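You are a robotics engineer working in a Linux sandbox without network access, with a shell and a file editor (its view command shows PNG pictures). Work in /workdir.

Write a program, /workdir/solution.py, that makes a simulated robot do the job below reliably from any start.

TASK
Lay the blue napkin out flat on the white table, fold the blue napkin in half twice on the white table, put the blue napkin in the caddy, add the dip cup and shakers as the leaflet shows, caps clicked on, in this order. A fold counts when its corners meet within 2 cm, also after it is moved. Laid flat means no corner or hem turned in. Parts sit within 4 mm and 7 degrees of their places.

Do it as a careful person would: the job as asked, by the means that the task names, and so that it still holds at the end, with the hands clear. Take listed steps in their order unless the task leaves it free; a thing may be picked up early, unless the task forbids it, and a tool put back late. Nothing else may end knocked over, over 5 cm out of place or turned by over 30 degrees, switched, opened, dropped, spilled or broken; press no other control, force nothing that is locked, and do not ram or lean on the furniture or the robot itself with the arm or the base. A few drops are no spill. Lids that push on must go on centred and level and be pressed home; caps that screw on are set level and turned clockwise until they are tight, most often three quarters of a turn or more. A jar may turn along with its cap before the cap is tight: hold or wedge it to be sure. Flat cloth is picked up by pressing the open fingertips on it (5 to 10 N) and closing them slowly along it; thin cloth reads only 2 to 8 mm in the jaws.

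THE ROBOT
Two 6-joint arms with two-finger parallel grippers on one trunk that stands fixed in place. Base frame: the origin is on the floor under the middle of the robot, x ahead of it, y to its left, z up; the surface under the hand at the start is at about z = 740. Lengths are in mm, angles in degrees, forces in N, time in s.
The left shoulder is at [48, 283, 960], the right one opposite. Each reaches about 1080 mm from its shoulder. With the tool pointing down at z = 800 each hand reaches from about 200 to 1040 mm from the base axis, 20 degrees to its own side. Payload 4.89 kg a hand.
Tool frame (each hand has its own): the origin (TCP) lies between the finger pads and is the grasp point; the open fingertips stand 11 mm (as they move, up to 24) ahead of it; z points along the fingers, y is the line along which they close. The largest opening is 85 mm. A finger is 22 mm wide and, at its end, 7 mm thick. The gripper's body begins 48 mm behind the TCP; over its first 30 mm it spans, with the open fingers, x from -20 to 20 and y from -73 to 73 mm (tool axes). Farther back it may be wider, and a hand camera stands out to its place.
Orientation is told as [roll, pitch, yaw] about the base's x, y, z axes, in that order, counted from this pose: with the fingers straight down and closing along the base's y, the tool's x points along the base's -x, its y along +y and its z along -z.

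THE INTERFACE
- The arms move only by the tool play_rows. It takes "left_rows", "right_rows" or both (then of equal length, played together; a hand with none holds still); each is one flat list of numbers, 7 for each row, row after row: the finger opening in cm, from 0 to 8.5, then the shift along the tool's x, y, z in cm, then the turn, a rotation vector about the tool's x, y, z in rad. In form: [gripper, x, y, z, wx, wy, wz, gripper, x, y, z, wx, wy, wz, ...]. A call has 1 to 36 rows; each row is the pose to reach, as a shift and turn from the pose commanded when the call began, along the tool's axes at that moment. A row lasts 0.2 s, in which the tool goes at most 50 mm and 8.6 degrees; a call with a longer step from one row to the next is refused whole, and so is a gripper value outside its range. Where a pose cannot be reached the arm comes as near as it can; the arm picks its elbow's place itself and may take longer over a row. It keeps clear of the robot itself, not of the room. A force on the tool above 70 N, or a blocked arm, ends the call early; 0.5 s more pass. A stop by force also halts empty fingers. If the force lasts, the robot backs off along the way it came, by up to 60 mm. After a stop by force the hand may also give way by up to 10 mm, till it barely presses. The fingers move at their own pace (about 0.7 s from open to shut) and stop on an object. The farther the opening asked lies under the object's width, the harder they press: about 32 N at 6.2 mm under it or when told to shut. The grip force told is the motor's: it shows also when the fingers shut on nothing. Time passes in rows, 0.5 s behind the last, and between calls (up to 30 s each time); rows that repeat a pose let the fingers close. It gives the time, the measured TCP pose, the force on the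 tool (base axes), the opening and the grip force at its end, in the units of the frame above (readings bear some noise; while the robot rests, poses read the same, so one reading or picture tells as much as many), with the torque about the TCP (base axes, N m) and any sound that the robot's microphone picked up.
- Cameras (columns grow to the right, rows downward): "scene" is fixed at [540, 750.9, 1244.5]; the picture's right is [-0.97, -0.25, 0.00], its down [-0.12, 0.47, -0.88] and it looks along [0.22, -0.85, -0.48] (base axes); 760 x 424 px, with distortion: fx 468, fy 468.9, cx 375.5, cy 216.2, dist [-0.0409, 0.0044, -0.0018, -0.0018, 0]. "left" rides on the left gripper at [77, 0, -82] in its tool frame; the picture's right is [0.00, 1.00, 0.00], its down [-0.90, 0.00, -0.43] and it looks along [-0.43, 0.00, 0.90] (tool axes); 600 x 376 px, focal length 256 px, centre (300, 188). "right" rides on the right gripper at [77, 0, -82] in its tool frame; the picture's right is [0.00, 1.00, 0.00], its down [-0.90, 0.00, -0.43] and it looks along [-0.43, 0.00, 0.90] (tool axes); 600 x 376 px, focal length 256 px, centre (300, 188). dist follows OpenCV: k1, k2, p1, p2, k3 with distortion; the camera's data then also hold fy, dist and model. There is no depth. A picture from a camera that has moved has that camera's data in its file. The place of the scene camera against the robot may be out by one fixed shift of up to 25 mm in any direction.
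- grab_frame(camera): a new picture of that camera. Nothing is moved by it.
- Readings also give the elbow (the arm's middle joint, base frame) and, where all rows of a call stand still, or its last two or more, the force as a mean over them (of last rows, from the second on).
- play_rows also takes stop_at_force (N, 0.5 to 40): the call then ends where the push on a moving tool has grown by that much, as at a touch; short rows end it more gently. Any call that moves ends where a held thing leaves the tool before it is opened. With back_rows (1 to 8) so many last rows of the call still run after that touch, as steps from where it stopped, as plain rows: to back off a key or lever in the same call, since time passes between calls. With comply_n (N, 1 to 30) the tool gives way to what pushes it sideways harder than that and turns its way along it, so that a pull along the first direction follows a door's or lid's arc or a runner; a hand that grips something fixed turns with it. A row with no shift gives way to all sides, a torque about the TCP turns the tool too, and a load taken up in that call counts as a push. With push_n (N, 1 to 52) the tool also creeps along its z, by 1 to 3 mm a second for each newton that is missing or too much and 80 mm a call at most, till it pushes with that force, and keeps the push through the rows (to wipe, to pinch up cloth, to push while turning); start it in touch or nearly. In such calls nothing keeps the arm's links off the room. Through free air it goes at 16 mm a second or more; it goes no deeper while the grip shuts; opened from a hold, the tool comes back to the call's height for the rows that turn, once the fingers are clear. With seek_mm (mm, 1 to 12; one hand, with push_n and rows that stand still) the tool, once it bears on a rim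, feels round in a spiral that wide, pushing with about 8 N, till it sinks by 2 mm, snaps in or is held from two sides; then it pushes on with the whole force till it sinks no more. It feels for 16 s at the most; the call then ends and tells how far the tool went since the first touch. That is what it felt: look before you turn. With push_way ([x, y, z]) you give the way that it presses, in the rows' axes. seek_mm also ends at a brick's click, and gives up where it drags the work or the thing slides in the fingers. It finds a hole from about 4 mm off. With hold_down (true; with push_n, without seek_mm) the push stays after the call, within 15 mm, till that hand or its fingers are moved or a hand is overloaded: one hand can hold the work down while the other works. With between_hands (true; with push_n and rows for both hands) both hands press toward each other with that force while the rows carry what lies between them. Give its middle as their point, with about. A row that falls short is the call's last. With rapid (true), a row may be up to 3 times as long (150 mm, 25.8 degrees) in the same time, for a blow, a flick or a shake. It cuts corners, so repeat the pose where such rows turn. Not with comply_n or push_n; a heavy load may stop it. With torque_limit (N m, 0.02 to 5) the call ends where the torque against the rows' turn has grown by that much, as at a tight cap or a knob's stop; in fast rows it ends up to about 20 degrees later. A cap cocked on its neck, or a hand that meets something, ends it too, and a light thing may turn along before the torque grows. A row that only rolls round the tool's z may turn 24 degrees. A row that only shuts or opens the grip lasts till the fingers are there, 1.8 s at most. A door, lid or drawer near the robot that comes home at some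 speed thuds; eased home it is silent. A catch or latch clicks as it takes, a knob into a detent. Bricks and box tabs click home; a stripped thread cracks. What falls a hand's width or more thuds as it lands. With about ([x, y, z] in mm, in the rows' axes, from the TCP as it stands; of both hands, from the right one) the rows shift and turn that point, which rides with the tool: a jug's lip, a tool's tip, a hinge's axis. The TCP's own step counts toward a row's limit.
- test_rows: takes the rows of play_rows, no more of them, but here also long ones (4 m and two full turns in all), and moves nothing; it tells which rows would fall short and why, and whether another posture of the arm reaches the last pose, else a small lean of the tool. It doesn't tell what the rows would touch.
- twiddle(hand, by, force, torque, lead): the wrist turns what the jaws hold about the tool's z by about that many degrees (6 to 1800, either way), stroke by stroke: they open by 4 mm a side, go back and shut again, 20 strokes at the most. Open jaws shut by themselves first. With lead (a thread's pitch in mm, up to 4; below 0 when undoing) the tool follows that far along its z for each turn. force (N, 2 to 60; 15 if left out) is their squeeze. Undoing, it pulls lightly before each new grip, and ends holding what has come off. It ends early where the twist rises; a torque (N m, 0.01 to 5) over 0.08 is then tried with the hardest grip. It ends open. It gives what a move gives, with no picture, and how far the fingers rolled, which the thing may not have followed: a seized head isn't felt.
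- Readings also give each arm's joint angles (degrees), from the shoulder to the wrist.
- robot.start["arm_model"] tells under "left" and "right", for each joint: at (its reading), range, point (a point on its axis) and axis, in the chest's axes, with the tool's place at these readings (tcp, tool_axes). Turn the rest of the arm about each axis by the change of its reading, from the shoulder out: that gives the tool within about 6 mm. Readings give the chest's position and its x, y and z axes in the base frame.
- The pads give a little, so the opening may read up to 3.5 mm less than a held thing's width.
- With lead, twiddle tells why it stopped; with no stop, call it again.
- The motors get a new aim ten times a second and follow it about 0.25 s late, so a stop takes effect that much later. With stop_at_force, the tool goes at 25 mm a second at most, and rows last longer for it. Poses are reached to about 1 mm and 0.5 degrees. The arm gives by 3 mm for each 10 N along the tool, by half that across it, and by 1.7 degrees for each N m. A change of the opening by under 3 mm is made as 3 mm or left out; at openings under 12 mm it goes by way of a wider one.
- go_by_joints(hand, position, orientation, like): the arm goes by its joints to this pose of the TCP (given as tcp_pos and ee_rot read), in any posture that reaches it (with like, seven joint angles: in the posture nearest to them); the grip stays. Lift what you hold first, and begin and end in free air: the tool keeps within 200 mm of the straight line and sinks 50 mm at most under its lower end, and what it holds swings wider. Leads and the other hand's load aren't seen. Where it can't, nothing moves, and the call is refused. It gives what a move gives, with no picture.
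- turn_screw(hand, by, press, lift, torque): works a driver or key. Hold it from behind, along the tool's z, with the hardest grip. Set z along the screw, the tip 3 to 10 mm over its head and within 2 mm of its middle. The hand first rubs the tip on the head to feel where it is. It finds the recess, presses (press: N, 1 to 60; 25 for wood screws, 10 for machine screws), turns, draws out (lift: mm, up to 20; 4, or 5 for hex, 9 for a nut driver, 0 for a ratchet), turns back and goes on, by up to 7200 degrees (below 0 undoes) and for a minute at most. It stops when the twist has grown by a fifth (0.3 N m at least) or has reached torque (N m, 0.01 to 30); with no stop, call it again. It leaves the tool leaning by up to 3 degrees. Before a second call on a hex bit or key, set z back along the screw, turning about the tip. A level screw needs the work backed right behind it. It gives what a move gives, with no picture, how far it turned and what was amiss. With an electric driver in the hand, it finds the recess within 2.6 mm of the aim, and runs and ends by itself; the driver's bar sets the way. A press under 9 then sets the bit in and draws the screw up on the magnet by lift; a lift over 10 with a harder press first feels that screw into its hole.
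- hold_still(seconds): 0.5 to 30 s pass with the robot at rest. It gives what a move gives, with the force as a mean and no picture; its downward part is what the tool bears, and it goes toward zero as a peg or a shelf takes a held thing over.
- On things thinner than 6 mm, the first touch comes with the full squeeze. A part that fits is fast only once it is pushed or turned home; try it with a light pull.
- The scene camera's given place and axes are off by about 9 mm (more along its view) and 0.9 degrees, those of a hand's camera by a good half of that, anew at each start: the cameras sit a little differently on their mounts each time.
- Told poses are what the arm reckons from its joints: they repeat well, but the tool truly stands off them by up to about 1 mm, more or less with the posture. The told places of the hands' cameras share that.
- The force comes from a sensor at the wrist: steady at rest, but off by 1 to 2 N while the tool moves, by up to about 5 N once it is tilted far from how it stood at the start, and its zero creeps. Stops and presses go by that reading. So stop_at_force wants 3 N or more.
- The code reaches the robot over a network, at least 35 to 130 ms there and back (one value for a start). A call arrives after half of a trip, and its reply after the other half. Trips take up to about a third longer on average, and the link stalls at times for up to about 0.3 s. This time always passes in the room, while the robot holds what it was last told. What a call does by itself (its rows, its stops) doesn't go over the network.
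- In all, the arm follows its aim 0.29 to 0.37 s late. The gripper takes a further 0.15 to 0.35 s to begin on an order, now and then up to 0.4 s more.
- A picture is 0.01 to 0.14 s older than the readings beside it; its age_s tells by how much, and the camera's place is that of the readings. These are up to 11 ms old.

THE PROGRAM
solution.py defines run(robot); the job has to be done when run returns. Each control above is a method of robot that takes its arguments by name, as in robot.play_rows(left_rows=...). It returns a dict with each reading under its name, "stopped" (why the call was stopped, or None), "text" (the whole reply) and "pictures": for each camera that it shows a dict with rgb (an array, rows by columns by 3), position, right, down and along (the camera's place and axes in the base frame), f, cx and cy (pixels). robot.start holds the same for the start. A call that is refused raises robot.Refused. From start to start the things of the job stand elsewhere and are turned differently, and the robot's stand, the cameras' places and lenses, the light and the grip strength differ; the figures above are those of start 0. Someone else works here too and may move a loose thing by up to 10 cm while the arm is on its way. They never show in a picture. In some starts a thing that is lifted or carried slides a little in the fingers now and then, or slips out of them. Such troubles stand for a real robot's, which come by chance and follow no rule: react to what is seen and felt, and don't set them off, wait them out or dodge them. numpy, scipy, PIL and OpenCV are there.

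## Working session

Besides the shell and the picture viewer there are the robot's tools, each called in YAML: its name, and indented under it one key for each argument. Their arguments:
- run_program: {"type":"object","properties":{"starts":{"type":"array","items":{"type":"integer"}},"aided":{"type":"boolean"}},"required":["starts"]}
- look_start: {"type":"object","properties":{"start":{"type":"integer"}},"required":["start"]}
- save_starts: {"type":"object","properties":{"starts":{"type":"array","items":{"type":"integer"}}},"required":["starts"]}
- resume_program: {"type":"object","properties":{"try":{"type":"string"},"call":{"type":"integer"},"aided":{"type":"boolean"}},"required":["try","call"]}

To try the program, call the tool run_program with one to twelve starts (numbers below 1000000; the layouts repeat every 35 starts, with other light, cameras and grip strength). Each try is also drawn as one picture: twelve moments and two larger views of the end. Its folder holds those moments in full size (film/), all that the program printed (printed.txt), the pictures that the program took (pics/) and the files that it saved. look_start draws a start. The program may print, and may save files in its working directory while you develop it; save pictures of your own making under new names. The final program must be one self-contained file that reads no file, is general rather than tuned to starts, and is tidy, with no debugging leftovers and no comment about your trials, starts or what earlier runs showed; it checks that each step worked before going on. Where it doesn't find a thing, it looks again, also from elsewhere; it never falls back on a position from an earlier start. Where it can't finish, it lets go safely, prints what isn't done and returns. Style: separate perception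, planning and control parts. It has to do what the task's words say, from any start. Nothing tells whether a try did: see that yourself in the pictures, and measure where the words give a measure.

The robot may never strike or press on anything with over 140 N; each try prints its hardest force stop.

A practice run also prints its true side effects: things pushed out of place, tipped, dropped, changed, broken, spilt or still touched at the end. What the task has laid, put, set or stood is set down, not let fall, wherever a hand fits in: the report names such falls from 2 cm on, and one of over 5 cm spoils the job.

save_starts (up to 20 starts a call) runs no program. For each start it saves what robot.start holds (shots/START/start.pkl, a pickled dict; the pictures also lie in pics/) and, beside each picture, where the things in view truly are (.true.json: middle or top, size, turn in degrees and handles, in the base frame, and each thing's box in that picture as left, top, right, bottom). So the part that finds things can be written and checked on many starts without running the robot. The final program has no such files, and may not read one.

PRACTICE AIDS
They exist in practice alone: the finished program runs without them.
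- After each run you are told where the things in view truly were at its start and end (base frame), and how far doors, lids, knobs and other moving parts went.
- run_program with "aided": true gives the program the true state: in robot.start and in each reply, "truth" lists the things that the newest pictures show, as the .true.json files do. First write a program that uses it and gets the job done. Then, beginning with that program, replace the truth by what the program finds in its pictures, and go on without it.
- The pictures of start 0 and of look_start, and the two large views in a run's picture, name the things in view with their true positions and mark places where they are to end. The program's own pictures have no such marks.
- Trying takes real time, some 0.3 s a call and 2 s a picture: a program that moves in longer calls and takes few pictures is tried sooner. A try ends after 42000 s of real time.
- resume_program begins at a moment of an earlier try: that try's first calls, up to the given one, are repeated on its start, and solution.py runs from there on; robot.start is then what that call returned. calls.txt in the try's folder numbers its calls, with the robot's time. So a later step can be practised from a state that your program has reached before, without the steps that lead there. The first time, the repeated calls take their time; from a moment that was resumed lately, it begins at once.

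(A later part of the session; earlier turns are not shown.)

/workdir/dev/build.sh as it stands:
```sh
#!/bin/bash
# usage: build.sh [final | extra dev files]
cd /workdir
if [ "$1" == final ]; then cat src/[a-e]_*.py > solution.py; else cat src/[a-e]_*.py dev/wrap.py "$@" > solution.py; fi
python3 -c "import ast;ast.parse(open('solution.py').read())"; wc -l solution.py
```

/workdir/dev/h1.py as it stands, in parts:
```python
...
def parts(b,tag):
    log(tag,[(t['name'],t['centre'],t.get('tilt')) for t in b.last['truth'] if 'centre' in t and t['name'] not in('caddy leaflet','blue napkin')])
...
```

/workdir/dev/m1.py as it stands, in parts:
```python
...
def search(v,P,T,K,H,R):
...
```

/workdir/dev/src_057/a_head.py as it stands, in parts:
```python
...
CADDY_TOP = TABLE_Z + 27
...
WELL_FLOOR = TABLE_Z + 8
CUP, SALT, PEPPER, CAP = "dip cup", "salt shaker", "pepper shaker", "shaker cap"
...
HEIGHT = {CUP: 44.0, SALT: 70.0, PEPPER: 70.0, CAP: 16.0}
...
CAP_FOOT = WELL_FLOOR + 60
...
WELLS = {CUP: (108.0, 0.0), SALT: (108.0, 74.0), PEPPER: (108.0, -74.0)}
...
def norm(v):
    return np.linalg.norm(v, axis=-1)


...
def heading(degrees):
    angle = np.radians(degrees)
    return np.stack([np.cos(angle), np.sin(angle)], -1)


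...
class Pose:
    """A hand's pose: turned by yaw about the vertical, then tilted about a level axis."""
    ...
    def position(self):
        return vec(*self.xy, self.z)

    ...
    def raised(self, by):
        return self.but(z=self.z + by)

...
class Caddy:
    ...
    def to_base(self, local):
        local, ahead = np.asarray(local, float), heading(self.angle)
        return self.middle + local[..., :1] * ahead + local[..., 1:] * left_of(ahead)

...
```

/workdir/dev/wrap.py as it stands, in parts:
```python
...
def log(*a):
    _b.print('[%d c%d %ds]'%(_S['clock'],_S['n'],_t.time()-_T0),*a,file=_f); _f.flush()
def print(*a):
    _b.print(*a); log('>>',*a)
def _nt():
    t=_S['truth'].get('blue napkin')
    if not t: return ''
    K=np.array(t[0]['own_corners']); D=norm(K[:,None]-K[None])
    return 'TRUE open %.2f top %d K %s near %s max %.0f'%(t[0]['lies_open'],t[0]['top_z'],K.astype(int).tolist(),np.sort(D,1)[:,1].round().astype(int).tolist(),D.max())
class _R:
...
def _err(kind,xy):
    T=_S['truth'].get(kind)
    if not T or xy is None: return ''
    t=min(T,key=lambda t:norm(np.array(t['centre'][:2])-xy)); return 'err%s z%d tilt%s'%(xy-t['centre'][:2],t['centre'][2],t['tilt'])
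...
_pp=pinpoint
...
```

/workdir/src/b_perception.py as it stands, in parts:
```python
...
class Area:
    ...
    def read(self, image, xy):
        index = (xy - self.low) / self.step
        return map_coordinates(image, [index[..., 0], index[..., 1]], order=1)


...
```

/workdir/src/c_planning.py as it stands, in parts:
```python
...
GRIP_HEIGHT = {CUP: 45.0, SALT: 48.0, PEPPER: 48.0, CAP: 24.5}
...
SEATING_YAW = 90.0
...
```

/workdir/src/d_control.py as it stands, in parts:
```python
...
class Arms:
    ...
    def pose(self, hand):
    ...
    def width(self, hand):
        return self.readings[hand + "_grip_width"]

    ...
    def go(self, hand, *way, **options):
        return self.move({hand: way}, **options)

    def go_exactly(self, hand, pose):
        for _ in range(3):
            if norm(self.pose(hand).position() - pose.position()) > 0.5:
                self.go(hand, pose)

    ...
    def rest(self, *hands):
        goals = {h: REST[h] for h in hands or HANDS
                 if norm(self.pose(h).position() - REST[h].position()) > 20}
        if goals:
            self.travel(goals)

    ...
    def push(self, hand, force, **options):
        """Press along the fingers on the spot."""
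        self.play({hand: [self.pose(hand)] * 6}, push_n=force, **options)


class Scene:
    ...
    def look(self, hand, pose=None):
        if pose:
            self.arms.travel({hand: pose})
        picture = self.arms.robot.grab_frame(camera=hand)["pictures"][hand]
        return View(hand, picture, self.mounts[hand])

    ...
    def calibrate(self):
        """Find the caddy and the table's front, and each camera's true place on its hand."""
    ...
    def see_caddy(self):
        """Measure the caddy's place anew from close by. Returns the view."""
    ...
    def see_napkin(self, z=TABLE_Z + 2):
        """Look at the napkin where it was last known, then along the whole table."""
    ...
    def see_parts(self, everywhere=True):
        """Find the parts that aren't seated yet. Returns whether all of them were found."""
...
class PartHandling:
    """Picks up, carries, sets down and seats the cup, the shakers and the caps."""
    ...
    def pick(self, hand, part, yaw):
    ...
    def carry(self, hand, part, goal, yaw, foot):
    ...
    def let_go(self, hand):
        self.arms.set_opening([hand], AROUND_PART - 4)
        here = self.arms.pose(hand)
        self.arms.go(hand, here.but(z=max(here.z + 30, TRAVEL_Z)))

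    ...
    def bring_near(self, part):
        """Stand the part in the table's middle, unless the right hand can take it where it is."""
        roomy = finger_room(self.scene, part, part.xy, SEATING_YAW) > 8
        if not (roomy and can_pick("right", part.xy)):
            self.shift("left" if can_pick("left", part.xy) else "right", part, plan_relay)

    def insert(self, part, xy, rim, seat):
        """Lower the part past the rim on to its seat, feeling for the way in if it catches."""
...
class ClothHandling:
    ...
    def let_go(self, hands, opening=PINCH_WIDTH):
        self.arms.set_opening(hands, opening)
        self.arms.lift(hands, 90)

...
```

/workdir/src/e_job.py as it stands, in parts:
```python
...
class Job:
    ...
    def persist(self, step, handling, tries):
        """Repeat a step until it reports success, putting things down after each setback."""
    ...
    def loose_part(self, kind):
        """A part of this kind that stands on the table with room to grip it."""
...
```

View /workdir/dev/a.jpg

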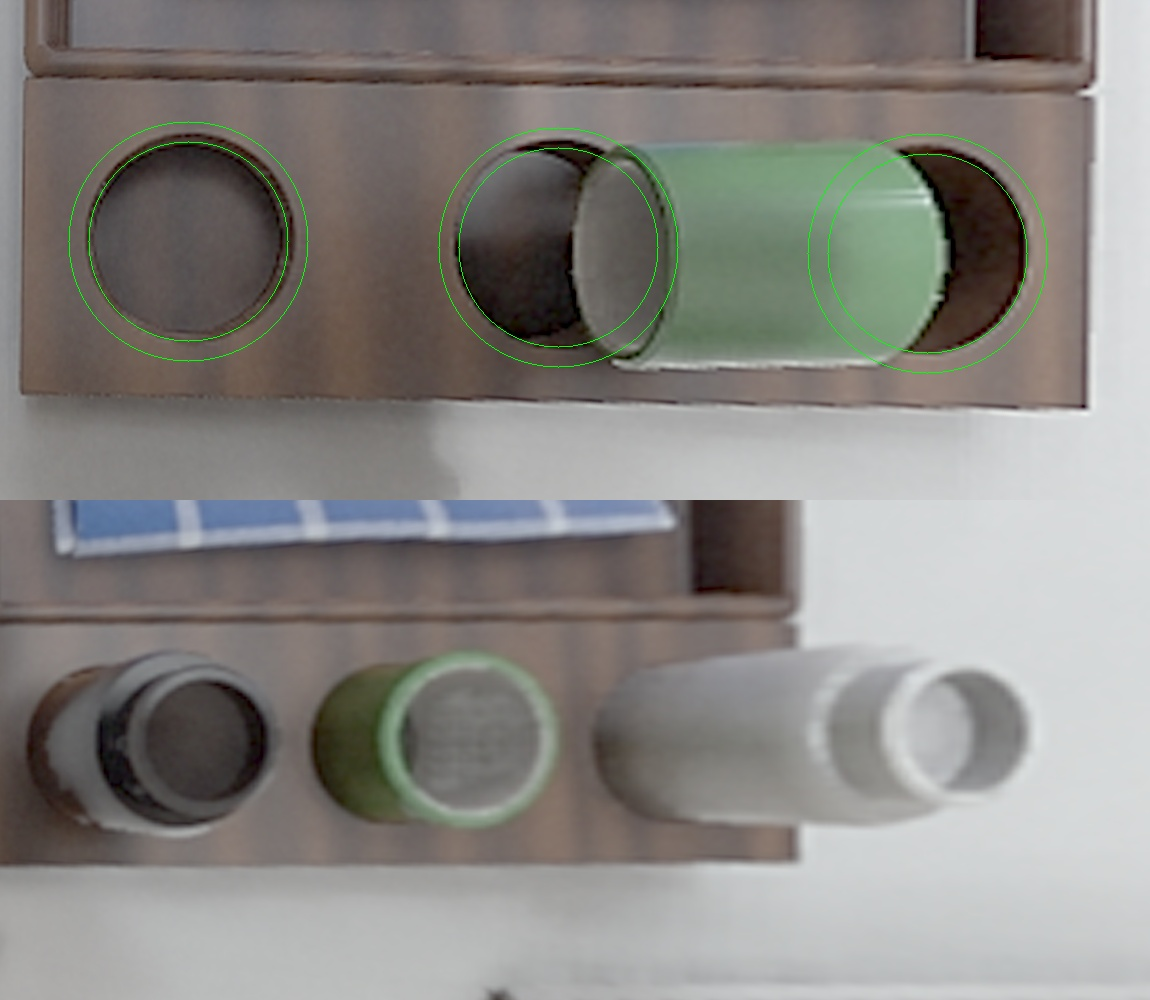

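```bash
cd /workdir; head -12 runs/057_start121/log.txt | cut -c1-200; grep -h "left the tool" runs/0[3-6]*/log.txt | wc -l; grep -l "not in the fingers\|did not go in" runs/0[3-6]*/log.txt | tr '\n' ' '
cat >> dev/wrap.py <<'E'
class _Late(BaseException): pass
LIMIT=3000
_ga=_R.__getattr__
def _ga2(s,k):
    if _t.time()-_T0>LIMIT: raise _Late()
    return _ga(s,k)
_R.__getattr__=_ga2
_run2=run
def run(robot):
    try: _run2(robot)
    except _Late: log('END late',_nt()); _b.print('out of dev time')
E
cat > dev/p1.py <<'E'
LIMIT=1500
def inhand(s,hand,part,tag):
    s.arms.robot.grab_frame(camera=hand); p=s.arms.pose(hand)
    T=_S['truth'].get(part.kind); t=min(T,key=lambda t:norm(np.array(t['centre'][:2])-p.xy))
    d=np.array(t['centre'])-p.position()+(0,0,GRIP_HEIGHT[part.kind]-HEIGHT[part.kind]/2)
    log('INHAND',tag,hand,part.kind,d,'tilt',t['tilt'],'w',s.arms.width(hand),'z',round(p.z,1))
_ch=PartHandling.check_hold
def _ch2(s,hand,part): inhand(s,hand,part,'hold'); _ch(s,hand,part)
PartHandling.check_hold=_ch2
_pk=PartHandling.pick
def _pk2(s,hand,part,yaw):
    if hand=='right':
        s.arms.rest('left')
        for back in (-77,-40):
            r=_pp(s.scene.look(hand,Pose(part.xy-back*heading(yaw),max(part.top+62,860),yaw)),part,14); log('BACK',back,part.kind,_err(part.kind,r))
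    _pk(s,hand,part,yaw)
PartHandling.pick=_pk2
def _ins(self,part,xy,rim,seat):
    arms=self.arms
    self.pick('right',part,SEATING_YAW)
    above=self.carry('right',part,xy,SEATING_YAW,rim+20)
    arms.go_exactly('right',above)
    gap=lambda: arms.pose('right').z-GRIP_HEIGHT[part.kind]-seat
    t=arms.go('right',above.raised(seat-rim-25),stop_at_force=4,step=2); log('TOUCH',part.kind,t,round(gap(),1)); inhand(self,'right',part,'touch')
    if gap()>0.75*(rim-seat):
        arms.push('right',10,seek_mm=5); log('SEEK',round(gap(),1)); inhand(self,'right',part,'seek')
    self.let_go('right'); part.xy=xy; part.foot=seat
PartHandling.insert=_ins
def custom(robot):
    job=Job(robot); s=job.scene
    job.arms.rest(); s.calibrate(); s.see_napkin(); s.see_parts()
    def put(kind,well,rim,seat):
        part=job.loose_part(kind)
        try:
            job.parts.bring_near(part); s.see_caddy(); job.parts.insert(part,s.caddy.to_base(well),rim,seat)
        except Setback:
            s.parts=[p for p in s.parts if p.kind!=kind or p in s.seated]; raise
        s.seated.append(part); s.see_caddy()
        for back in (-77,-40,0):
            r=_pp(s.look('right',Pose(part.xy-back*heading(90),seat+HEIGHT[kind]+70,90)),part,8); log('SEATED',back,kind,_err(kind,r))
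        return True
    for kind,well in WELLS.items(): job.persist(lambda:put(kind,well,CADDY_TOP,WELL_FLOOR),job.parts,3)
    for kind in (SALT,PEPPER): job.persist(lambda:put(CAP,WELLS[kind],WELL_FLOOR+70,CAP_FOOT),job.parts,3)
E
dev/build.sh dev/p1.py
```

```text
[35 c18 27s] calibrate Caddy(middle=array([ 689.9, -315.1]), angle=np.float64(-0.0803836805088408)) Table(front=np.float64(503.89284724436186), left_end=None, work_y=np.float64(42.921109872714794)) {'
[41 c22 32s] napkin [791.9 291.1] size [171.8 209.5] ang 15 sides [127.7 169.  165.  112.6] cover 0.200 TRUE open 0.21 top 801 K [[702, 318, 741], [736, 210, 742], [832, 316, 781], [831, 375, 741]] ne
[47 c26 37s] napkin [793.  281.3] size [162.7 194.2] ang 19 sides [126.6 171.1 138.4 106.2] cover 0.179 TRUE open 0.21 top 801 K [[702, 318, 741], [736, 210, 742], [832, 316, 781], [831, 375, 741]] ne
[64 c39 59s] see_parts True 622.9211098727149 [('sha', 654, 330), ('sha', 725, 391), ('dip', 877, 412), ('sal', 627, 224), ('pep', 636, 443)]
[72 c41 65s] pinpoint shaker cap [656.  331.4] err[-0.   2.4] z748 tilt0
[88 c49 78s] set_down left shaker cap [560.9 367.9] -50 err[-1.1  1.9] z748 tilt0
[91 c51 82s] pinpoint salt shaker [627.9 224.8] err[-1.1  1.8] z775 tilt0
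[103 c55 92s] >> trying again: the salt shaker is not in the fingers
[110 c61 100s] napkin [793.5 279.6] size [162.4 198.6] ang 19 sides [127.6 170.8 138.1 107.7] cover 0.180 TRUE open 0.21 top 801 K [[702, 318, 741], [736, 210, 742], [832, 316, 781], [831, 375, 741]] 
[146 c86 157s] see_parts False 622.9211098727149 [('sha', 559, 368), ('sha', 724, 391), ('dip', 877, 412), ('pep', 653, 433)]
[163 c90 169s] napkin [793.6 279.9] size [163.3 198. ] ang 19 sides [126.7 169.5 138.4 109. ] cover 0.180 TRUE open 0.21 top 801 K [[702, 318, 741], [736, 210, 742], [832, 316, 781], [831, 375, 741]] 
[179 c96 213s] shut ('left', 2.1)
99
runs/031_start107/log.txt runs/031_start108/log.txt runs/031_start110/log.txt runs/031_start111/log.txt runs/031_start114/log.txt runs/033_start101/log.txt runs/033_start102/log.txt runs/050_start124/log.txt runs/050_start128/log.txt runs/050_start133/log.txt runs/056_start101/log.txt runs/056_start108/log.txt runs/057_start121/log.txt runs/061_start106/log.txt runs/061_start110/log.txt runs/061_start111/log.txt 1979 solution.py
```

run_program:
  starts: [105,106,110,121,111,112,113,114,115,116,117,118]
  aided: true

```text
start 105: the program ran to its end; ended at 381 s after 222 calls; force stops 0; side effects: none; picture: runs/062_start105/film.png
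truly, at the start (base frame, mm): blue napkin middle [830.0, 210.0, 758.0], its own corners [[736.0, 257.0, 741.0], [730.0, 156.0, 755.0], [926.0, 158.0, 741.0], [888.0, 310.0, 741.0]], 26% lying open; white table top [820.0, -55.0, 740.0], turned 0.0 degrees; caddy top [657.0, -365.0, 745.0], turned -90.0 degrees; salt shaker middle [685.0, 131.0, 775.0], turned -175.0 degrees; pepper shaker middle [832.0, 334.0, 775.0], turned -172.0 degrees; dip cup middle [674.0, 42.0, 762.0], turned -76.0 degrees; shaker cap middle [569.0, 213.0, 748.0], turned 74.0 degrees; shaker cap middle [610.0, 312.0, 748.0], turned -175.0 degrees; caddy middle [689.0, -365.0, 754.0], turned -90.0 degrees; caddy leaflet middle [988.0, -125.0, 873.0], turned -98.0 degrees
truly, at the end (base frame, mm): blue napkin middle [830.0, 210.0, 758.0], its own corners [[736.0, 257.0, 741.0], [730.0, 156.0, 755.0], [926.0, 158.0, 741.0], [888.0, 310.0, 741.0]], 26% lying open; white table top [820.0, -55.0, 740.0], turned 0.0 degrees; caddy top [657.0, -365.0, 745.0], turned -90.0 degrees; salt shaker middle [797.0, -291.0, 783.0], turned -174.0 degrees; pepper shaker middle [798.0, -440.0, 783.0], turned -150.0 degrees; dip cup middle [797.0, -365.0, 770.0], turned -75.0 degrees; shaker cap middle [797.0, -291.0, 817.0], turned 74.0 degrees; shaker cap middle [798.0, -439.0, 817.0], turned -177.0 degrees; caddy middle [689.0, -365.0, 754.0], turned -90.0 degrees; caddy leaflet middle [988.0, -125.0, 873.0], turned -98.0 degrees

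start 106: the program ran to its end; ended at 475 s after 269 calls; force stops 0; side effects: none; picture: runs/062_start106/film.png
truly, at the start (base frame, mm): blue napkin middle [853.0, 216.0, 759.0], its own corners [[776.0, 277.0, 741.0], [765.0, 182.0, 750.0], [962.0, 191.0, 740.0], [926.0, 299.0, 741.0]], 26% lying open; white table top [820.0, -55.0, 740.0], turned 0.0 degrees; caddy top [657.0, -365.0, 745.0], turned -90.0 degrees; salt shaker middle [682.0, 108.0, 775.0], turned 131.0 degrees; pepper shaker middle [728.0, 316.0, 775.0], turned 37.0 degrees; dip cup middle [650.0, 433.0, 762.0], turned -139.0 degrees; shaker cap middle [815.0, 425.0, 748.0], turned 132.0 degrees; shaker cap middle [568.0, 144.0, 748.0], turned 160.0 degrees; caddy middle [689.0, -365.0, 754.0], turned -90.0 degrees
truly, at the end (base frame, mm): blue napkin middle [853.0, 216.0, 759.0], its own corners [[776.0, 277.0, 741.0], [765.0, 182.0, 750.0], [962.0, 191.0, 740.0], [926.0, 299.0, 741.0]], 26% lying open; white table top [820.0, -55.0, 740.0], turned 0.0 degrees; caddy top [648.0, -365.0, 745.0], turned -89.0 degrees; salt shaker middle [787.0, -289.0, 783.0], turned 153.0 degrees; pepper shaker middle [789.0, -437.0, 783.0], turned 38.0 degrees; dip cup middle [788.0, -362.0, 770.0], turned -137.0 degrees; shaker cap middle [789.0, -437.0, 817.0], turned 135.0 degrees; shaker cap middle [787.0, -289.0, 817.0], turned 167.0 degrees; caddy middle [680.0, -365.0, 754.0], turned -89.0 degrees; caddy leaflet middle [1011.0, -127.0, 873.0], turned -90.0 degrees
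trying again: the salt shaker is not in the fingers

start 110: the program ran to its end; ended at 452 s after 264 calls; force stops 0; side effects: none; picture: runs/062_start110/film.png
truly, at the start (base frame, mm): blue napkin middle [845.0, 195.0, 759.0], its own corners [[778.0, 222.0, 741.0], [757.0, 139.0, 755.0], [910.0, 252.0, 776.0], [819.0, 252.0, 741.0]], 20% lying open; white table top [820.0, -105.0, 740.0], turned 0.0 degrees; caddy top [657.0, -415.0, 745.0], turned -90.0 degrees; salt shaker middle [585.0, 295.0, 775.0], turned 124.0 degrees; pepper shaker middle [657.0, 178.0, 775.0], turned 159.0 degrees; dip cup middle [568.0, 129.0, 762.0], turned 31.0 degrees; shaker cap middle [746.0, 319.0, 748.0], turned 68.0 degrees; shaker cap middle [668.0, 301.0, 748.0], turned -167.0 degrees; caddy leaflet middle [954.0, -236.0, 873.0], turned -93.0 degrees; caddy middle [689.0, -415.0, 754.0], turned -90.0 degrees
truly, at the end (base frame, mm): blue napkin middle [845.0, 195.0, 759.0], its own corners [[778.0, 222.0, 741.0], [757.0, 139.0, 755.0], [910.0, 252.0, 776.0], [819.0, 252.0, 741.0]], 20% lying open; white table top [820.0, -105.0, 740.0], turned 0.0 degrees; caddy top [657.0, -415.0, 745.0], turned -90.0 degrees; salt shaker middle [797.0, -341.0, 783.0], turned 133.0 degrees; pepper shaker middle [796.0, -490.0, 783.0], turned 160.0 degrees; dip cup middle [797.0, -415.0, 770.0], turned 32.0 degrees; shaker cap middle [797.0, -490.0, 817.0], turned 68.0 degrees; shaker cap middle [798.0, -341.0, 817.0], turned -162.0 degrees; caddy middle [689.0, -415.0, 754.0], turned -90.0 degrees; caddy leaflet middle [954.0, -236.0, 873.0], turned -93.0 degrees
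trying again: stopped in row 7 (right hand): the held thing left the tool; the commanded pose is now the measured one

start 121: the program ran to its end; ended at 538 s after 310 calls; force stops 0; side effects: none; picture: runs/062_start121/film.png
truly, at the start (base frame, mm): blue napkin middle [798.0, 276.0, 760.0], its own corners [[702.0, 318.0, 741.0], [736.0, 210.0, 742.0], [832.0, 316.0, 781.0], [831.0, 375.0, 741.0]], 21% lying open; white table top [820.0, -5.0, 740.0], turned 0.0 degrees; caddy top [657.0, -315.0, 745.0], turned -90.0 degrees; salt shaker middle [629.0, 223.0, 775.0], turned -9.0 degrees; pepper shaker middle [655.0, 430.0, 775.0], turned -70.0 degrees; dip cup middle [880.0, 410.0, 762.0], turned 117.0 degrees; shaker cap middle [656.0, 329.0, 748.0], turned 29.0 degrees; shaker cap middle [727.0, 389.0, 748.0], turned 155.0 degrees; caddy middle [689.0, -315.0, 754.0], turned -90.0 degrees; caddy leaflet middle [955.0, -138.0, 873.0], turned -91.0 degrees
truly, at the end (base frame, mm): blue napkin middle [798.0, 276.0, 760.0], its own corners [[702.0, 318.0, 741.0], [736.0, 210.0, 742.0], [832.0, 316.0, 781.0], [831.0, 375.0, 741.0]], 21% lying open; caddy top [657.0, -316.0, 745.0], turned -90.0 degrees; salt shaker middle [797.0, -243.0, 783.0], turned 2.0 degrees; pepper shaker middle [797.0, -391.0, 783.0], turned -62.0 degrees; dip cup middle [798.0, -316.0, 770.0], turned 118.0 degrees; shaker cap middle [797.0, -243.0, 817.0], turned 29.0 degrees; shaker cap middle [797.0, -391.0, 817.0], turned 157.0 degrees; caddy middle [689.0, -316.0, 754.0], turned -90.0 degrees; caddy leaflet middle [955.0, -138.0, 873.0], turned -91.0 degrees
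trying again: stopped in row 7 (right hand): the held thing left the tool; the commanded pose is now the measured one
trying again: the pepper shaker is no longer where it was seen

start 111: the program ran to its end; ended at 473 s after 285 calls; force stops 0; side effects: none; picture: runs/062_start111/film.png
truly, at the start (base frame, mm): blue napkin middle [883.0, 245.0, 757.0], its own corners [[799.0, 280.0, 741.0], [804.0, 189.0, 755.0], [992.0, 223.0, 741.0], [925.0, 349.0, 741.0]], 23% lying open; white table top [820.0, -55.0, 740.0], turned 0.0 degrees; caddy top [657.0, -365.0, 745.0], turned -90.0 degrees; salt shaker middle [640.0, 305.0, 775.0], turned 58.0 degrees; pepper shaker middle [625.0, 385.0, 775.0], turned 33.0 degrees; dip cup middle [728.0, 316.0, 762.0], turned 123.0 degrees; shaker cap middle [590.0, 135.0, 748.0], turned -1.0 degrees; shaker cap middle [760.0, 431.0, 748.0], turned -66.0 degrees; caddy middle [689.0, -365.0, 754.0], turned -90.0 degrees
truly, at the end (base frame, mm): blue napkin middle [883.0, 245.0, 757.0], its own corners [[799.0, 280.0, 741.0], [804.0, 189.0, 755.0], [992.0, 223.0, 741.0], [925.0, 349.0, 741.0]], 23% lying open; white table top [820.0, -55.0, 740.0], turned 0.0 degrees; caddy top [657.0, -366.0, 745.0], turned -90.0 degrees; salt shaker middle [797.0, -294.0, 783.0], turned 58.0 degrees; pepper shaker middle [795.0, -441.0, 783.0], turned 33.0 degrees; dip cup middle [797.0, -367.0, 770.0], turned 122.0 degrees; shaker cap middle [798.0, -294.0, 817.0], turned 3.0 degrees; shaker cap middle [795.0, -441.0, 817.0], turned -65.0 degrees; caddy middle [689.0, -366.0, 754.0], turned -90.0 degrees; caddy leaflet middle [974.0, -118.0, 873.0], turned -99.0 degrees
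trying again: the shaker cap is not in the fingers

start 112: the program ran to its end; ended at 412 s after 238 calls; force stops 0; side effects: none; picture: runs/062_start112/film.png
truly, at the start (base frame, mm): blue napkin middle [855.0, 162.0, 758.0], its own corners [[762.0, 220.0, 741.0], [758.0, 122.0, 744.0], [927.0, 119.0, 744.0], [933.0, 250.0, 741.0]], 22% lying open; white table top [820.0, -105.0, 740.0], turned 0.0 degrees; caddy top [657.0, -415.0, 745.0], turned -90.0 degrees; salt shaker middle [744.0, 384.0, 775.0], turned -15.0 degrees; pepper shaker middle [643.0, 82.0, 775.0], turned -155.0 degrees; dip cup middle [581.0, 405.0, 762.0], turned -1.0 degrees; shaker cap middle [618.0, -35.0, 748.0], turned -106.0 degrees; shaker cap middle [759.0, 447.0, 748.0], turned 0.0 degrees; caddy middle [689.0, -415.0, 754.0], turned -90.0 degrees
truly, at the end (base frame, mm): blue napkin middle [855.0, 162.0, 758.0], its own corners [[762.0, 220.0, 741.0], [758.0, 122.0, 744.0], [927.0, 119.0, 744.0], [933.0, 250.0, 741.0]], 22% lying open; white table top [820.0, -105.0, 740.0], turned 0.0 degrees; caddy top [651.0, -421.0, 745.0], turned -90.0 degrees; salt shaker middle [791.0, -348.0, 783.0], turned -15.0 degrees; pepper shaker middle [791.0, -496.0, 783.0], turned -155.0 degrees; dip cup middle [791.0, -422.0, 770.0], turned 3.0 degrees; shaker cap middle [791.0, -348.0, 817.0], turned -106.0 degrees; shaker cap middle [791.0, -496.0, 817.0], turned 0.0 degrees; caddy middle [683.0, -421.0, 754.0], turned -90.0 degrees; caddy leaflet middle [1003.0, -124.0, 873.0], turned -93.0 degrees

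start 113: the program ran to its end; ended at 432 s after 246 calls; force stops 0; side effects: none; picture: runs/062_start113/film.png
truly, at the start (base frame, mm): blue napkin middle [843.0, 373.0, 758.0], its own corners [[734.0, 383.0, 740.0], [791.0, 288.0, 741.0], [943.0, 345.0, 741.0], [868.0, 487.0, 741.0]], 23% lying open; white table top [820.0, 45.0, 740.0], turned 0.0 degrees; caddy top [657.0, -265.0, 745.0], turned -90.0 degrees; salt shaker middle [687.0, 131.0, 775.0], turned -47.0 degrees; pepper shaker middle [648.0, 309.0, 775.0], turned 49.0 degrees; dip cup middle [665.0, 394.0, 762.0], turned -34.0 degrees; shaker cap middle [691.0, 495.0, 748.0], turned 19.0 degrees; shaker cap middle [534.0, 457.0, 748.0], turned -68.0 degrees; caddy middle [689.0, -265.0, 754.0], turned -90.0 degrees
truly, at the end (base frame, mm): blue napkin middle [843.0, 373.0, 758.0], its own corners [[734.0, 383.0, 740.0], [791.0, 288.0, 741.0], [943.0, 345.0, 741.0], [868.0, 487.0, 741.0]], 23% lying open; white table top [820.0, 45.0, 740.0], turned 0.0 degrees; caddy top [657.0, -265.0, 745.0], turned -90.0 degrees; salt shaker middle [796.0, -191.0, 783.0], turned -47.0 degrees; pepper shaker middle [798.0, -339.0, 783.0], turned 66.0 degrees; dip cup middle [798.0, -265.0, 770.0], turned -36.0 degrees; shaker cap middle [798.0, -339.0, 817.0], turned 11.0 degrees; shaker cap middle [796.0, -191.0, 817.0], turned -71.0 degrees; caddy middle [689.0, -265.0, 754.0], turned -90.0 degrees; caddy leaflet middle [1001.0, -45.0, 873.0], turned -87.0 degrees

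start 114: the program ran to its end; ended at 455 s after 272 calls; force stops 0; side effects: none; picture: runs/062_start114/film.png
truly, at the start (base frame, mm): blue napkin middle [872.0, 252.0, 757.0], its own corners [[769.0, 263.0, 741.0], [804.0, 175.0, 751.0], [955.0, 195.0, 741.0], [871.0, 359.0, 741.0]], 24% lying open; white table top [820.0, -55.0, 740.0], turned 0.0 degrees; caddy top [657.0, -365.0, 745.0], turned -90.0 degrees; salt shaker middle [578.0, 218.0, 775.0], turned 131.0 degrees; pepper shaker middle [590.0, 370.0, 775.0], turned -38.0 degrees; dip cup middle [658.0, 217.0, 762.0], turned 77.0 degrees; shaker cap middle [680.0, 24.0, 748.0], turned 15.0 degrees; shaker cap middle [698.0, 353.0, 748.0], turned 104.0 degrees; caddy middle [689.0, -365.0, 754.0], turned -90.0 degrees
truly, at the end (base frame, mm): blue napkin middle [872.0, 252.0, 757.0], its own corners [[769.0, 263.0, 741.0], [804.0, 175.0, 751.0], [955.0, 195.0, 741.0], [871.0, 359.0, 741.0]], 24% lying open; caddy top [659.0, -364.0, 745.0], turned -91.0 degrees; salt shaker middle [800.0, -291.0, 783.0], turned 131.0 degrees; pepper shaker middle [798.0, -440.0, 783.0], turned -41.0 degrees; dip cup middle [800.0, -366.0, 770.0], turned 76.0 degrees; shaker cap middle [801.0, -292.0, 817.0], turned 15.0 degrees; shaker cap middle [798.0, -439.0, 817.0], turned 106.0 degrees; caddy middle [691.0, -364.0, 754.0], turned -91.0 degrees; caddy leaflet middle [943.0, -203.0, 873.0], turned -90.0 degrees
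trying again: the pepper shaker is no longer where it was seen

start 115: the program ran to its end; ended at 399 s after 228 calls; force stops 0; side effects: none; picture: runs/062_start115/film.png
truly, at the start (base frame, mm): blue napkin middle [797.0, 195.0, 756.0], its own corners [[691.0, 247.0, 741.0], [696.0, 144.0, 741.0], [863.0, 151.0, 741.0], [845.0, 300.0, 741.0]], 23% lying open; white table top [820.0, -55.0, 740.0], turned 0.0 degrees; caddy top [657.0, -365.0, 745.0], turned -90.0 degrees; salt shaker middle [709.0, 419.0, 775.0], turned -170.0 degrees; pepper shaker middle [616.0, 208.0, 775.0], turned -40.0 degrees; dip cup middle [658.0, 280.0, 762.0], turned -16.0 degrees; shaker cap middle [629.0, 452.0, 748.0], turned 171.0 degrees; shaker cap middle [557.0, 324.0, 748.0], turned 167.0 degrees; caddy middle [689.0, -365.0, 754.0], turned -90.0 degrees
truly, at the end (base frame, mm): blue napkin middle [797.0, 195.0, 756.0], its own corners [[691.0, 247.0, 741.0], [696.0, 144.0, 741.0], [863.0, 151.0, 741.0], [845.0, 300.0, 741.0]], 23% lying open; white table top [820.0, -55.0, 740.0], turned 0.0 degrees; caddy top [657.0, -365.0, 745.0], turned -90.0 degrees; salt shaker middle [797.0, -292.0, 783.0], turned -170.0 degrees; pepper shaker middle [797.0, -440.0, 783.0], turned -40.0 degrees; dip cup middle [797.0, -365.0, 770.0], turned -15.0 degrees; shaker cap middle [797.0, -440.0, 817.0], turned 168.0 degrees; shaker cap middle [797.0, -292.0, 817.0], turned 168.0 degrees; caddy middle [689.0, -365.0, 754.0], turned -90.0 degrees; caddy leaflet middle [1006.0, -158.0, 873.0], turned -89.0 degrees

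start 116: the program ran to its end; ended at 441 s after 265 calls; force stops 0; side effects: none; picture: runs/062_start116/film.png
truly, at the start (base frame, mm): blue napkin middle [859.0, 220.0, 756.0], its own corners [[752.0, 279.0, 741.0], [776.0, 166.0, 741.0], [929.0, 152.0, 741.0], [915.0, 324.0, 742.0]], 25% lying open; white table top [820.0, -55.0, 740.0], turned 0.0 degrees; caddy top [657.0, -365.0, 745.0], turned -90.0 degrees; salt shaker middle [714.0, 103.0, 775.0], turned 162.0 degrees; pepper shaker middle [724.0, 339.0, 775.0], turned -174.0 degrees; dip cup middle [580.0, 348.0, 762.0], turned -99.0 degrees; shaker cap middle [634.0, 436.0, 748.0], turned 76.0 degrees; shaker cap middle [664.0, 228.0, 748.0], turned 31.0 degrees; caddy middle [689.0, -365.0, 754.0], turned -90.0 degrees
truly, at the end (base frame, mm): blue napkin middle [859.0, 220.0, 756.0], its own corners [[752.0, 279.0, 741.0], [776.0, 166.0, 741.0], [929.0, 152.0, 741.0], [915.0, 324.0, 742.0]], 25% lying open; white table top [820.0, -55.0, 740.0], turned 0.0 degrees; caddy top [657.0, -365.0, 745.0], turned -90.0 degrees; salt shaker middle [797.0, -291.0, 783.0], turned 162.0 degrees; pepper shaker middle [797.0, -440.0, 783.0], turned -172.0 degrees; dip cup middle [796.0, -365.0, 770.0], turned -99.0 degrees; shaker cap middle [797.0, -440.0, 817.0], turned 81.0 degrees; shaker cap middle [797.0, -291.0, 817.0], turned 41.0 degrees; caddy middle [689.0, -365.0, 754.0], turned -90.0 degrees; caddy leaflet middle [979.0, -119.0, 873.0], turned -93.0 degrees
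trying again: stopped in row 14 (right hand): the held thing left the tool; the commanded pose is now the measured one

start 117: the program ran to its end; ended at 399 s after 232 calls; force stops 0; side effects: none; picture: runs/062_start117/film.png
truly, at the start (base frame, mm): blue napkin middle [830.0, 210.0, 758.0], its own corners [[736.0, 257.0, 741.0], [730.0, 156.0, 755.0], [926.0, 158.0, 741.0], [888.0, 310.0, 741.0]], 26% lying open; white table top [820.0, -55.0, 740.0], turned 0.0 degrees; caddy top [657.0, -365.0, 745.0], turned -90.0 degrees; salt shaker middle [794.0, 356.0, 775.0], turned 93.0 degrees; pepper shaker middle [671.0, 239.0, 775.0], turned -53.0 degrees; dip cup middle [621.0, 85.0, 762.0], turned -42.0 degrees; shaker cap middle [596.0, 250.0, 748.0], turned -22.0 degrees; shaker cap middle [568.0, 457.0, 748.0], turned 17.0 degrees; caddy middle [689.0, -365.0, 754.0], turned -90.0 degrees
truly, at the end (base frame, mm): blue napkin middle [830.0, 210.0, 758.0], its own corners [[736.0, 257.0, 741.0], [730.0, 156.0, 755.0], [926.0, 158.0, 741.0], [888.0, 310.0, 741.0]], 26% lying open; white table top [820.0, -55.0, 740.0], turned 0.0 degrees; caddy top [657.0, -365.0, 745.0], turned -90.0 degrees; salt shaker middle [796.0, -291.0, 783.0], turned 94.0 degrees; pepper shaker middle [797.0, -438.0, 783.0], turned -61.0 degrees; dip cup middle [796.0, -366.0, 770.0], turned -42.0 degrees; shaker cap middle [797.0, -291.0, 817.0], turned -12.0 degrees; shaker cap middle [797.0, -438.0, 817.0], turned 13.0 degrees; caddy middle [689.0, -365.0, 754.0], turned -90.0 degrees; caddy leaflet middle [1012.0, -189.0, 873.0], turned -90.0 degrees

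start 118: the program ran to its end; ended at 460 s after 274 calls; force stops 0; side effects: none; picture: runs/062_start118/film.png
truly, at the start (base frame, mm): blue napkin middle [885.0, 180.0, 757.0], its own corners [[794.0, 221.0, 741.0], [781.0, 131.0, 741.0], [1001.0, 177.0, 741.0], [981.0, 273.0, 741.0]], 24% lying open; white table top [820.0, -105.0, 740.0], turned 0.0 degrees; caddy top [657.0, -415.0, 745.0], turned -90.0 degrees; salt shaker middle [721.0, 399.0, 775.0], turned -64.0 degrees; pepper shaker middle [915.0, 354.0, 775.0], turned -24.0 degrees; dip cup middle [777.0, 311.0, 762.0], turned -147.0 degrees; shaker cap middle [558.0, 268.0, 748.0], turned 41.0 degrees; shaker cap middle [604.0, 119.0, 748.0], turned -138.0 degrees; caddy middle [689.0, -415.0, 754.0], turned -90.0 degrees; caddy leaflet middle [1005.0, -179.0, 873.0], turned -94.0 degrees
truly, at the end (base frame, mm): blue napkin middle [885.0, 180.0, 757.0], its own corners [[794.0, 221.0, 741.0], [781.0, 131.0, 741.0], [1001.0, 177.0, 741.0], [981.0, 273.0, 741.0]], 24% lying open; white table top [820.0, -105.0, 740.0], turned 0.0 degrees; caddy top [657.0, -415.0, 745.0], turned -90.0 degrees; salt shaker middle [796.0, -341.0, 783.0], turned -64.0 degrees; pepper shaker middle [797.0, -490.0, 783.0], turned -25.0 degrees; dip cup middle [797.0, -415.0, 770.0], turned -146.0 degrees; shaker cap middle [796.0, -490.0, 817.0], turned 41.0 degrees; shaker cap middle [797.0, -342.0, 817.0], turned -138.0 degrees; caddy middle [689.0, -415.0, 754.0], turned -90.0 degrees; caddy leaflet middle [1005.0, -179.0, 873.0], turned -94.0 degrees
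trying again: the pepper shaker is no longer where it was seen
```

```bash
cd /workdir; python3 - <<'E'
import glob,re,numpy as np
from collections import defaultdict
B=defaultdict(list); S=defaultdict(list)
for d in sorted(glob.glob('runs/062_*')):
    L=open(d+'/log.txt').read().split('\n'); prev=None
    for i,l in enumerate(L):
        m=re.search(r'(BACK|SEATED) (-?\d+) (\w+ \w+) (err\[(.*?)\])?',l)
        if m:
            e=[float(x) for x in m.group(5).split()] if m.group(5) else [np.nan]*2
            (B if m.group(1)=='BACK' else S)[m.group(3),int(m.group(2))].append(e)
        if 'INHAND' in l:
            v=np.array([float(x) for x in re.search(r' \[([^\]c]*)\] tilt',l).group(1).split()]); t=float(l.split('tilt')[1].split()[0])
            if abs(v[2])>2.5 or t>1.5 or abs(v[:2]).max()>3: print(d[-3:],l[:110])
        if 'SEEK' in l or 'trying' in l or 'first touch' in l or ('TOUCH' in l and abs(float(l.split()[-1]))>2.6): print(d[-3:],l[:110])
for n,D in(('pick',B),('seated',S)):
    for k in sorted(D): a=np.array(D[k]); print(n,k,'fail',np.isnan(a[:,0]).sum(),'of',len(a),'mean',np.nanmean(a,0).round(1),'sd',np.nanstd(a,0).round(1),'max',np.nanmax(abs(a),0))
E
grep -h TOUCH runs/062_*/log.txt | awk '{print $5,$6,$7,$8}' | sort | awk '{k=$1" "$2; a[k]=a[k]" "$4} END{for(k in a) print k,a[k]}'
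```

```text
105 [229 c134 205s] TOUCH pepper shaker True 8.6
105 [349 c209 315s] TOUCH shaker cap True 7.7
105 [366 c211 342s]    note: play_rows the right tool went since the first touch: [3.9, 2.8, 0.1]
105 [366 c211 342s] SEEK 1.2
105 [366 c212 342s] INHAND seek right shaker cap [0.2 1.1 0.8] tilt 2 w 38.4 z 833.7
106 [164 c98 145s] INHAND hold right salt shaker [-17.1  65.8  -0.1] tilt 0 w 34.0 z 788.1
106 [164 c98 145s] >> trying again: the salt shaker is not in the fingers
106 [217 c128 194s] INHAND hold right salt shaker [-0.3  1.3 -4.7] tilt 1 w 39.6 z 836.7
106 [222 c131 199s] TOUCH salt shaker True 21.0
106 [222 c132 199s] INHAND touch right salt shaker [ 0.1  1.1 -4. ] tilt 1 w 39.6 z 817.0
106 [241 c133 224s]    note: play_rows the right tool went since the first touch: [-10.7, 1.0, -0.7]
106 [241 c133 224s] SEEK 3.6
106 [241 c134 225s] INHAND seek right salt shaker [ 0.4  0.8 -3.6] tilt 0 w 39.6 z 799.6
106 [362 c209 331s] TOUCH shaker cap True 8.7
106 [380 c211 357s]    note: play_rows the right tool went since the first touch: [-2.8, 2.6, -0.6]
106 [380 c211 357s] SEEK 0.7
106 [380 c212 358s] INHAND seek right shaker cap [ 0.6 -1.4  1.3] tilt 2 w 38.8 z 833.2
106 [419 c234 386s] INHAND hold left shaker cap [ 0.9 -0.2 -3.9] tilt 0 w 38.4 z 776.4
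106 [458 c256 416s] TOUCH shaker cap True 7.9
106 [461 c258 421s]    note: play_rows the right tool went since the first touch: [0.1, 0.1, -6.8]
106 [461 c258 421s] SEEK 1.1
110 [209 c125 190s] TOUCH pepper shaker True 16.0
110 [212 c127 195s]    note: play_rows the right tool went since the first touch: [-0.8, -0.3, -15.9]
110 [212 c127 195s] SEEK -0.6
110 [270 c164 244s] >> trying again: stopped in row 7 (right hand): the held thing left the tool; the commanded po
110 [348 c208 328s] TOUCH shaker cap True 7.6
110 [348 c209 329s] INHAND touch right shaker cap [-0.2 -1.2  0.4] tilt 3 w 38.7 z 840.1
110 [366 c210 354s]    note: play_rows the right tool went since the first touch: [-5.1, 1.5, 0.5]
110 [366 c210 354s] SEEK 1.4
111 [133 c74 127s] TOUCH dip cup True 14.6
111 [136 c76 130s]    note: play_rows the right tool went since the first touch: [0.0, 0.1, -16.3]
111 [136 c76 130s] SEEK -2.6
111 [136 c77 131s] INHAND seek right dip cup [-0.1  0.6  2.6] tilt 0 w 39.6 z 790.4
111 [207 c122 185s] TOUCH salt shaker True 16.1
111 [211 c124 191s]    note: play_rows the right tool went since the first touch: [-1.2, 0.0, -16.8]
111 [211 c124 191s] SEEK -1.2
111 [286 c172 254s] TOUCH pepper shaker True 16.7
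111 [294 c174 265s]    note: play_rows the right tool went since the first touch: [-1.3, 0.5, -0.1]
111 [294 c174 265s] SEEK 0.3
111 [329 c199 292s] INHAND hold right shaker cap [-41.9 -73.6   0.2] tilt 0 w 34.3 z 764.3
111 [329 c199 292s] >> trying again: the shaker cap is not in the fingers
111 [384 c230 346s] TOUCH shaker cap True 8.5
111 [388 c232 351s]    note: play_rows the right tool went since the first touch: [-0.5, -0.3, -7.7]
111 [388 c232 351s] SEEK 0.9
112 [135 c77 121s] TOUCH dip cup True 13.4
112 [206 c120 176s] TOUCH salt shaker True 16.6
112 [224 c122 201s]    note: play_rows the right tool went since the first touch: [-5.4, -6.8, -1.1]
112 [224 c122 201s] SEEK -0.9
113 [398 c233 352s] TOUCH shaker cap True 8.1
113 [416 c235 380s]    note: play_rows the right tool went since the first touch: [4.2, 2.4, 0.3]
113 [416 c235 380s] SEEK 1.8
113 [416 c236 381s] INHAND seek right shaker cap [0.2 0.2 0.2] tilt 3 w 38.9 z 834.3
114 [128 c75 121s] TOUCH dip cup True 18.0
114 [136 c77 130s]    note: play_rows the right tool went since the first touch: [-3.4, -0.2, -18.5]
114 [136 c77 130s] SEEK -0.7
114 [185 c109 171s] TOUCH salt shaker True 17.5
114 [195 c111 183s]    note: play_rows the right tool went since the first touch: [-1.7, 3.5, -16.7]
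114 [195 c111 183s] SEEK 0.8
114 [195 c112 183s] INHAND seek right salt shaker [-0.7  1.7  1.2] tilt 7 w 39.4 z 796.8
114 [247 c145 227s] >> trying again: the pepper shaker is no longer where it was seen
114 [306 c182 282s] TOUCH pepper shaker True 17.3
114 [316 c184 295s]    note: play_rows the right tool went since the first touch: [-3.5, 3.3, -16.3]
114 [316 c184 295s] SEEK 0.7
114 [316 c185 296s] INHAND seek right pepper shaker [-0.6  1.4  1.3] tilt 7 w 39.4 z 796.7
114 [361 c216 336s] TOUCH shaker cap True 10.0
114 [367 c218 344s]    note: play_rows the right tool went since the first touch: [-1.3, 0.4, -8.7]
114 [367 c218 344s] SEEK 1.3
114 [436 c259 398s] TOUCH shaker cap True 9.9
114 [441 c261 407s]    note: play_rows the right tool went since the first touch: [-0.8, 0.3, -8.3]
114 [441 c261 407s] SEEK 1.5
114 [441 c262 407s] INHAND seek right shaker cap [-0.2  0.1  0.5] tilt 4 w 38.8 z 834.0
115 [378 c213 332s] INHAND hold right shaker cap [ 0.6  1.2 -4.4] tilt 0 w 38.9 z 861.9
115 [385 c217 338s] TOUCH shaker cap True 5.4
115 [385 c218 338s] INHAND touch right shaker cap [-0.3  0.3 -4.4] tilt 0 w 38.9 z 837.9
116 [214 c125 188s] INHAND hold left pepper shaker [-1.9  0.1 -3.8] tilt 1 w 39.7 z 799.8
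116 [250 c146 219s] TOUCH pepper shaker True 16.1
116 [253 c148 224s]    note: play_rows the right tool went since the first touch: [-0.5, -0.1, -16.0]
116 [253 c148 224s] SEEK 0.0
116 [293 c175 257s] >> trying again: stopped in row 14 (right hand): the held thing left the tool; the commanded p
117 [218 c123 197s] INHAND hold left pepper shaker [ 2.1  0.5 -0.1] tilt 2 w 39.2 z 802.1
117 [253 c144 225s] INHAND hold right pepper shaker [-0.2  0.8 -2.9] tilt 3 w 39.6 z 832.9
117 [260 c148 233s] TOUCH pepper shaker True 3.1
117 [260 c149 234s] INHAND touch right pepper shaker [ 0.   0.8 -2.1] tilt 3 w 39.6 z 799.1
117 [311 c180 279s] INHAND touch right shaker cap [0.1 0.4 2.7] tilt 1 w 38.8 z 831.8
117 [383 c219 346s] TOUCH shaker cap True 7.8
117 [383 c220 346s] INHAND touch right shaker cap [ 0.  -0.2  0.2] tilt 3 w 38.8 z 840.3
117 [385 c221 350s]    note: play_rows the right tool went since the first touch: [-0.4, -0.1, -6.4]
117 [385 c221 350s] SEEK 1.1
117 [385 c222 350s] INHAND seek right shaker cap [ 0.4 -0.6  0.9] tilt 3 w 38.8 z 833.6
118 [264 c156 228s] >> trying again: the pepper shaker is no longer where it was seen
121 [169 c99 149s] >> trying again: stopped in row 7 (right hand): the held thing left the tool; the commanded pos
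121 [273 c157 238s] INHAND hold left pepper shaker [-1.2  0.2 -3.4] tilt 2 w 38.9 z 801.4
121 [294 c171 255s] >> trying again: the pepper shaker is no longer where it was seen
121 [344 c202 300s] INHAND hold right pepper shaker [-0.5 -4.2 -0.9] tilt 0 w 39.6 z 788.9
121 [350 c204 307s] INHAND hold right pepper shaker [-0.3 -3.9 -0.8] tilt 0 w 39.6 z 833.8
121 [357 c208 313s] TOUCH pepper shaker True 18.7
121 [357 c209 313s] INHAND touch right pepper shaker [-0.7 -3.4 -0.7] tilt 0 w 39.6 z 814.7
121 [368 c210 326s]    note: play_rows the right tool went since the first touch: [-0.8, 1.7, -18.3]
121 [368 c210 326s] SEEK 0.5
121 [368 c211 326s] INHAND seek right pepper shaker [-0.1 -3.4 -0.5] tilt 0 w 39.6 z 796.5
121 [520 c297 438s] TOUCH shaker cap True 8.6
121 [523 c299 443s]    note: play_rows the right tool went since the first touch: [-0.6, -0.6, -7.5]
121 [523 c299 443s] SEEK 0.9
pick ('dip cup', -77) fail 0 of 12 mean [ 0.3 -0.2] sd [0.6 0.5] max [1.3 1.2]
pick ('dip cup', -40) fail 0 of 12 mean [ 0.4 -0.4] sd [0.7 0.5] max [1.6 1.1]
pick ('pepper shaker', -77) fail 0 of 15 mean [0.6 0.4] sd [0.9 1. ] max [2.2 3.2]
pick ('pepper shaker', -40) fail 3 of 15 mean [ 0.1 -0.6] sd [0.6 1.4] max [1.8 3.5]
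pick ('salt shaker', -77) fail 0 of 14 mean [-0.2 -0.2] sd [0.7 0.8] max [1.4 2.3]
pick ('salt shaker', -40) fail 0 of 14 mean [-0.1 -0.1] sd [0.7 0.6] max [1.2 1.3]
pick ('shaker cap', -77) fail 20 of 27 mean [ 0.1 -0.1] sd [0.3 0.7] max [0.5 1. ]
pick ('shaker cap', -40) fail 0 of 27 mean [ 0.2 -0.1] sd [0.6 0.7] max [1.6 1.5]
seated ('dip cup', -77) fail 0 of 12 mean [ 0.2 -0.4] sd [0.5 0.8] max [1.1 1.9]
seated ('dip cup', -40) fail 0 of 12 mean [ 0.2 -0.5] sd [0.5 0.7] max [0.9 1.8]
seated ('dip cup', 0) fail 0 of 12 mean [ 0.1 -0.4] sd [0.6 0.7] max [0.9 1.5]
seated ('pepper shaker', -77) fail 7 of 12 mean [-0.1  0.1] sd [0.3 0.6] max [0.4 0.9]
seated ('pepper shaker', -40) fail 0 of 12 mean [-0.8 -0.1] sd [0.5 0.6] max [1.7 1.3]
seated ('pepper shaker', 0) fail 4 of 12 mean [-0.5  0. ] sd [0.5 0.4] max [1.3 0.8]
seated ('salt shaker', -77) fail 1 of 12 mean [ 0.1 -0. ] sd [0.4 0.8] max [0.9 2. ]
seated ('salt shaker', -40) fail 1 of 12 mean [ 0.1 -0.1] sd [0.4 0.8] max [1.  1.7]
seated ('salt shaker', 0) fail 1 of 12 mean [0.3 0. ] sd [0.5 0.7] max [1.2 1.7]
seated ('shaker cap', -77) fail 0 of 24 mean [ 0.2 -0.1] sd [0.5 0.7] max [1.2 1.6]
seated ('shaker cap', -40) fail 9 of 24 mean [0.1 0.7] sd [0.8 0.7] max [1.9 2.4]
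seated ('shaker cap', 0) fail 0 of 24 mean [0.2 1.1] sd [0.6 0.6] max [1.3 2.4]
pepper shaker  -0.1 -0.2 -0.7 0.1 0.3 16.0 16.1 16.7 17.3 18.7 3.1 8.6
salt shaker  -0.1 -0.1 -0.5 0.0 0.0 0.2 0.8 1.1 16.1 16.6 17.5 21.0
dip cup  -0.1 -0.2 -0.2 -0.2 -0.3 -0.4 -0.7 0.4 0.4 13.4 14.6 18.0
shaker cap  -0.7 1.0 1.0 1.1 1.4 1.5 1.6 1.7 1.7 1.7 1.7 1.8 10.0 2.0 5.4 7.6 7.7 7.8 7.9 8.1 8.5 8.6 8.7 9.9
```

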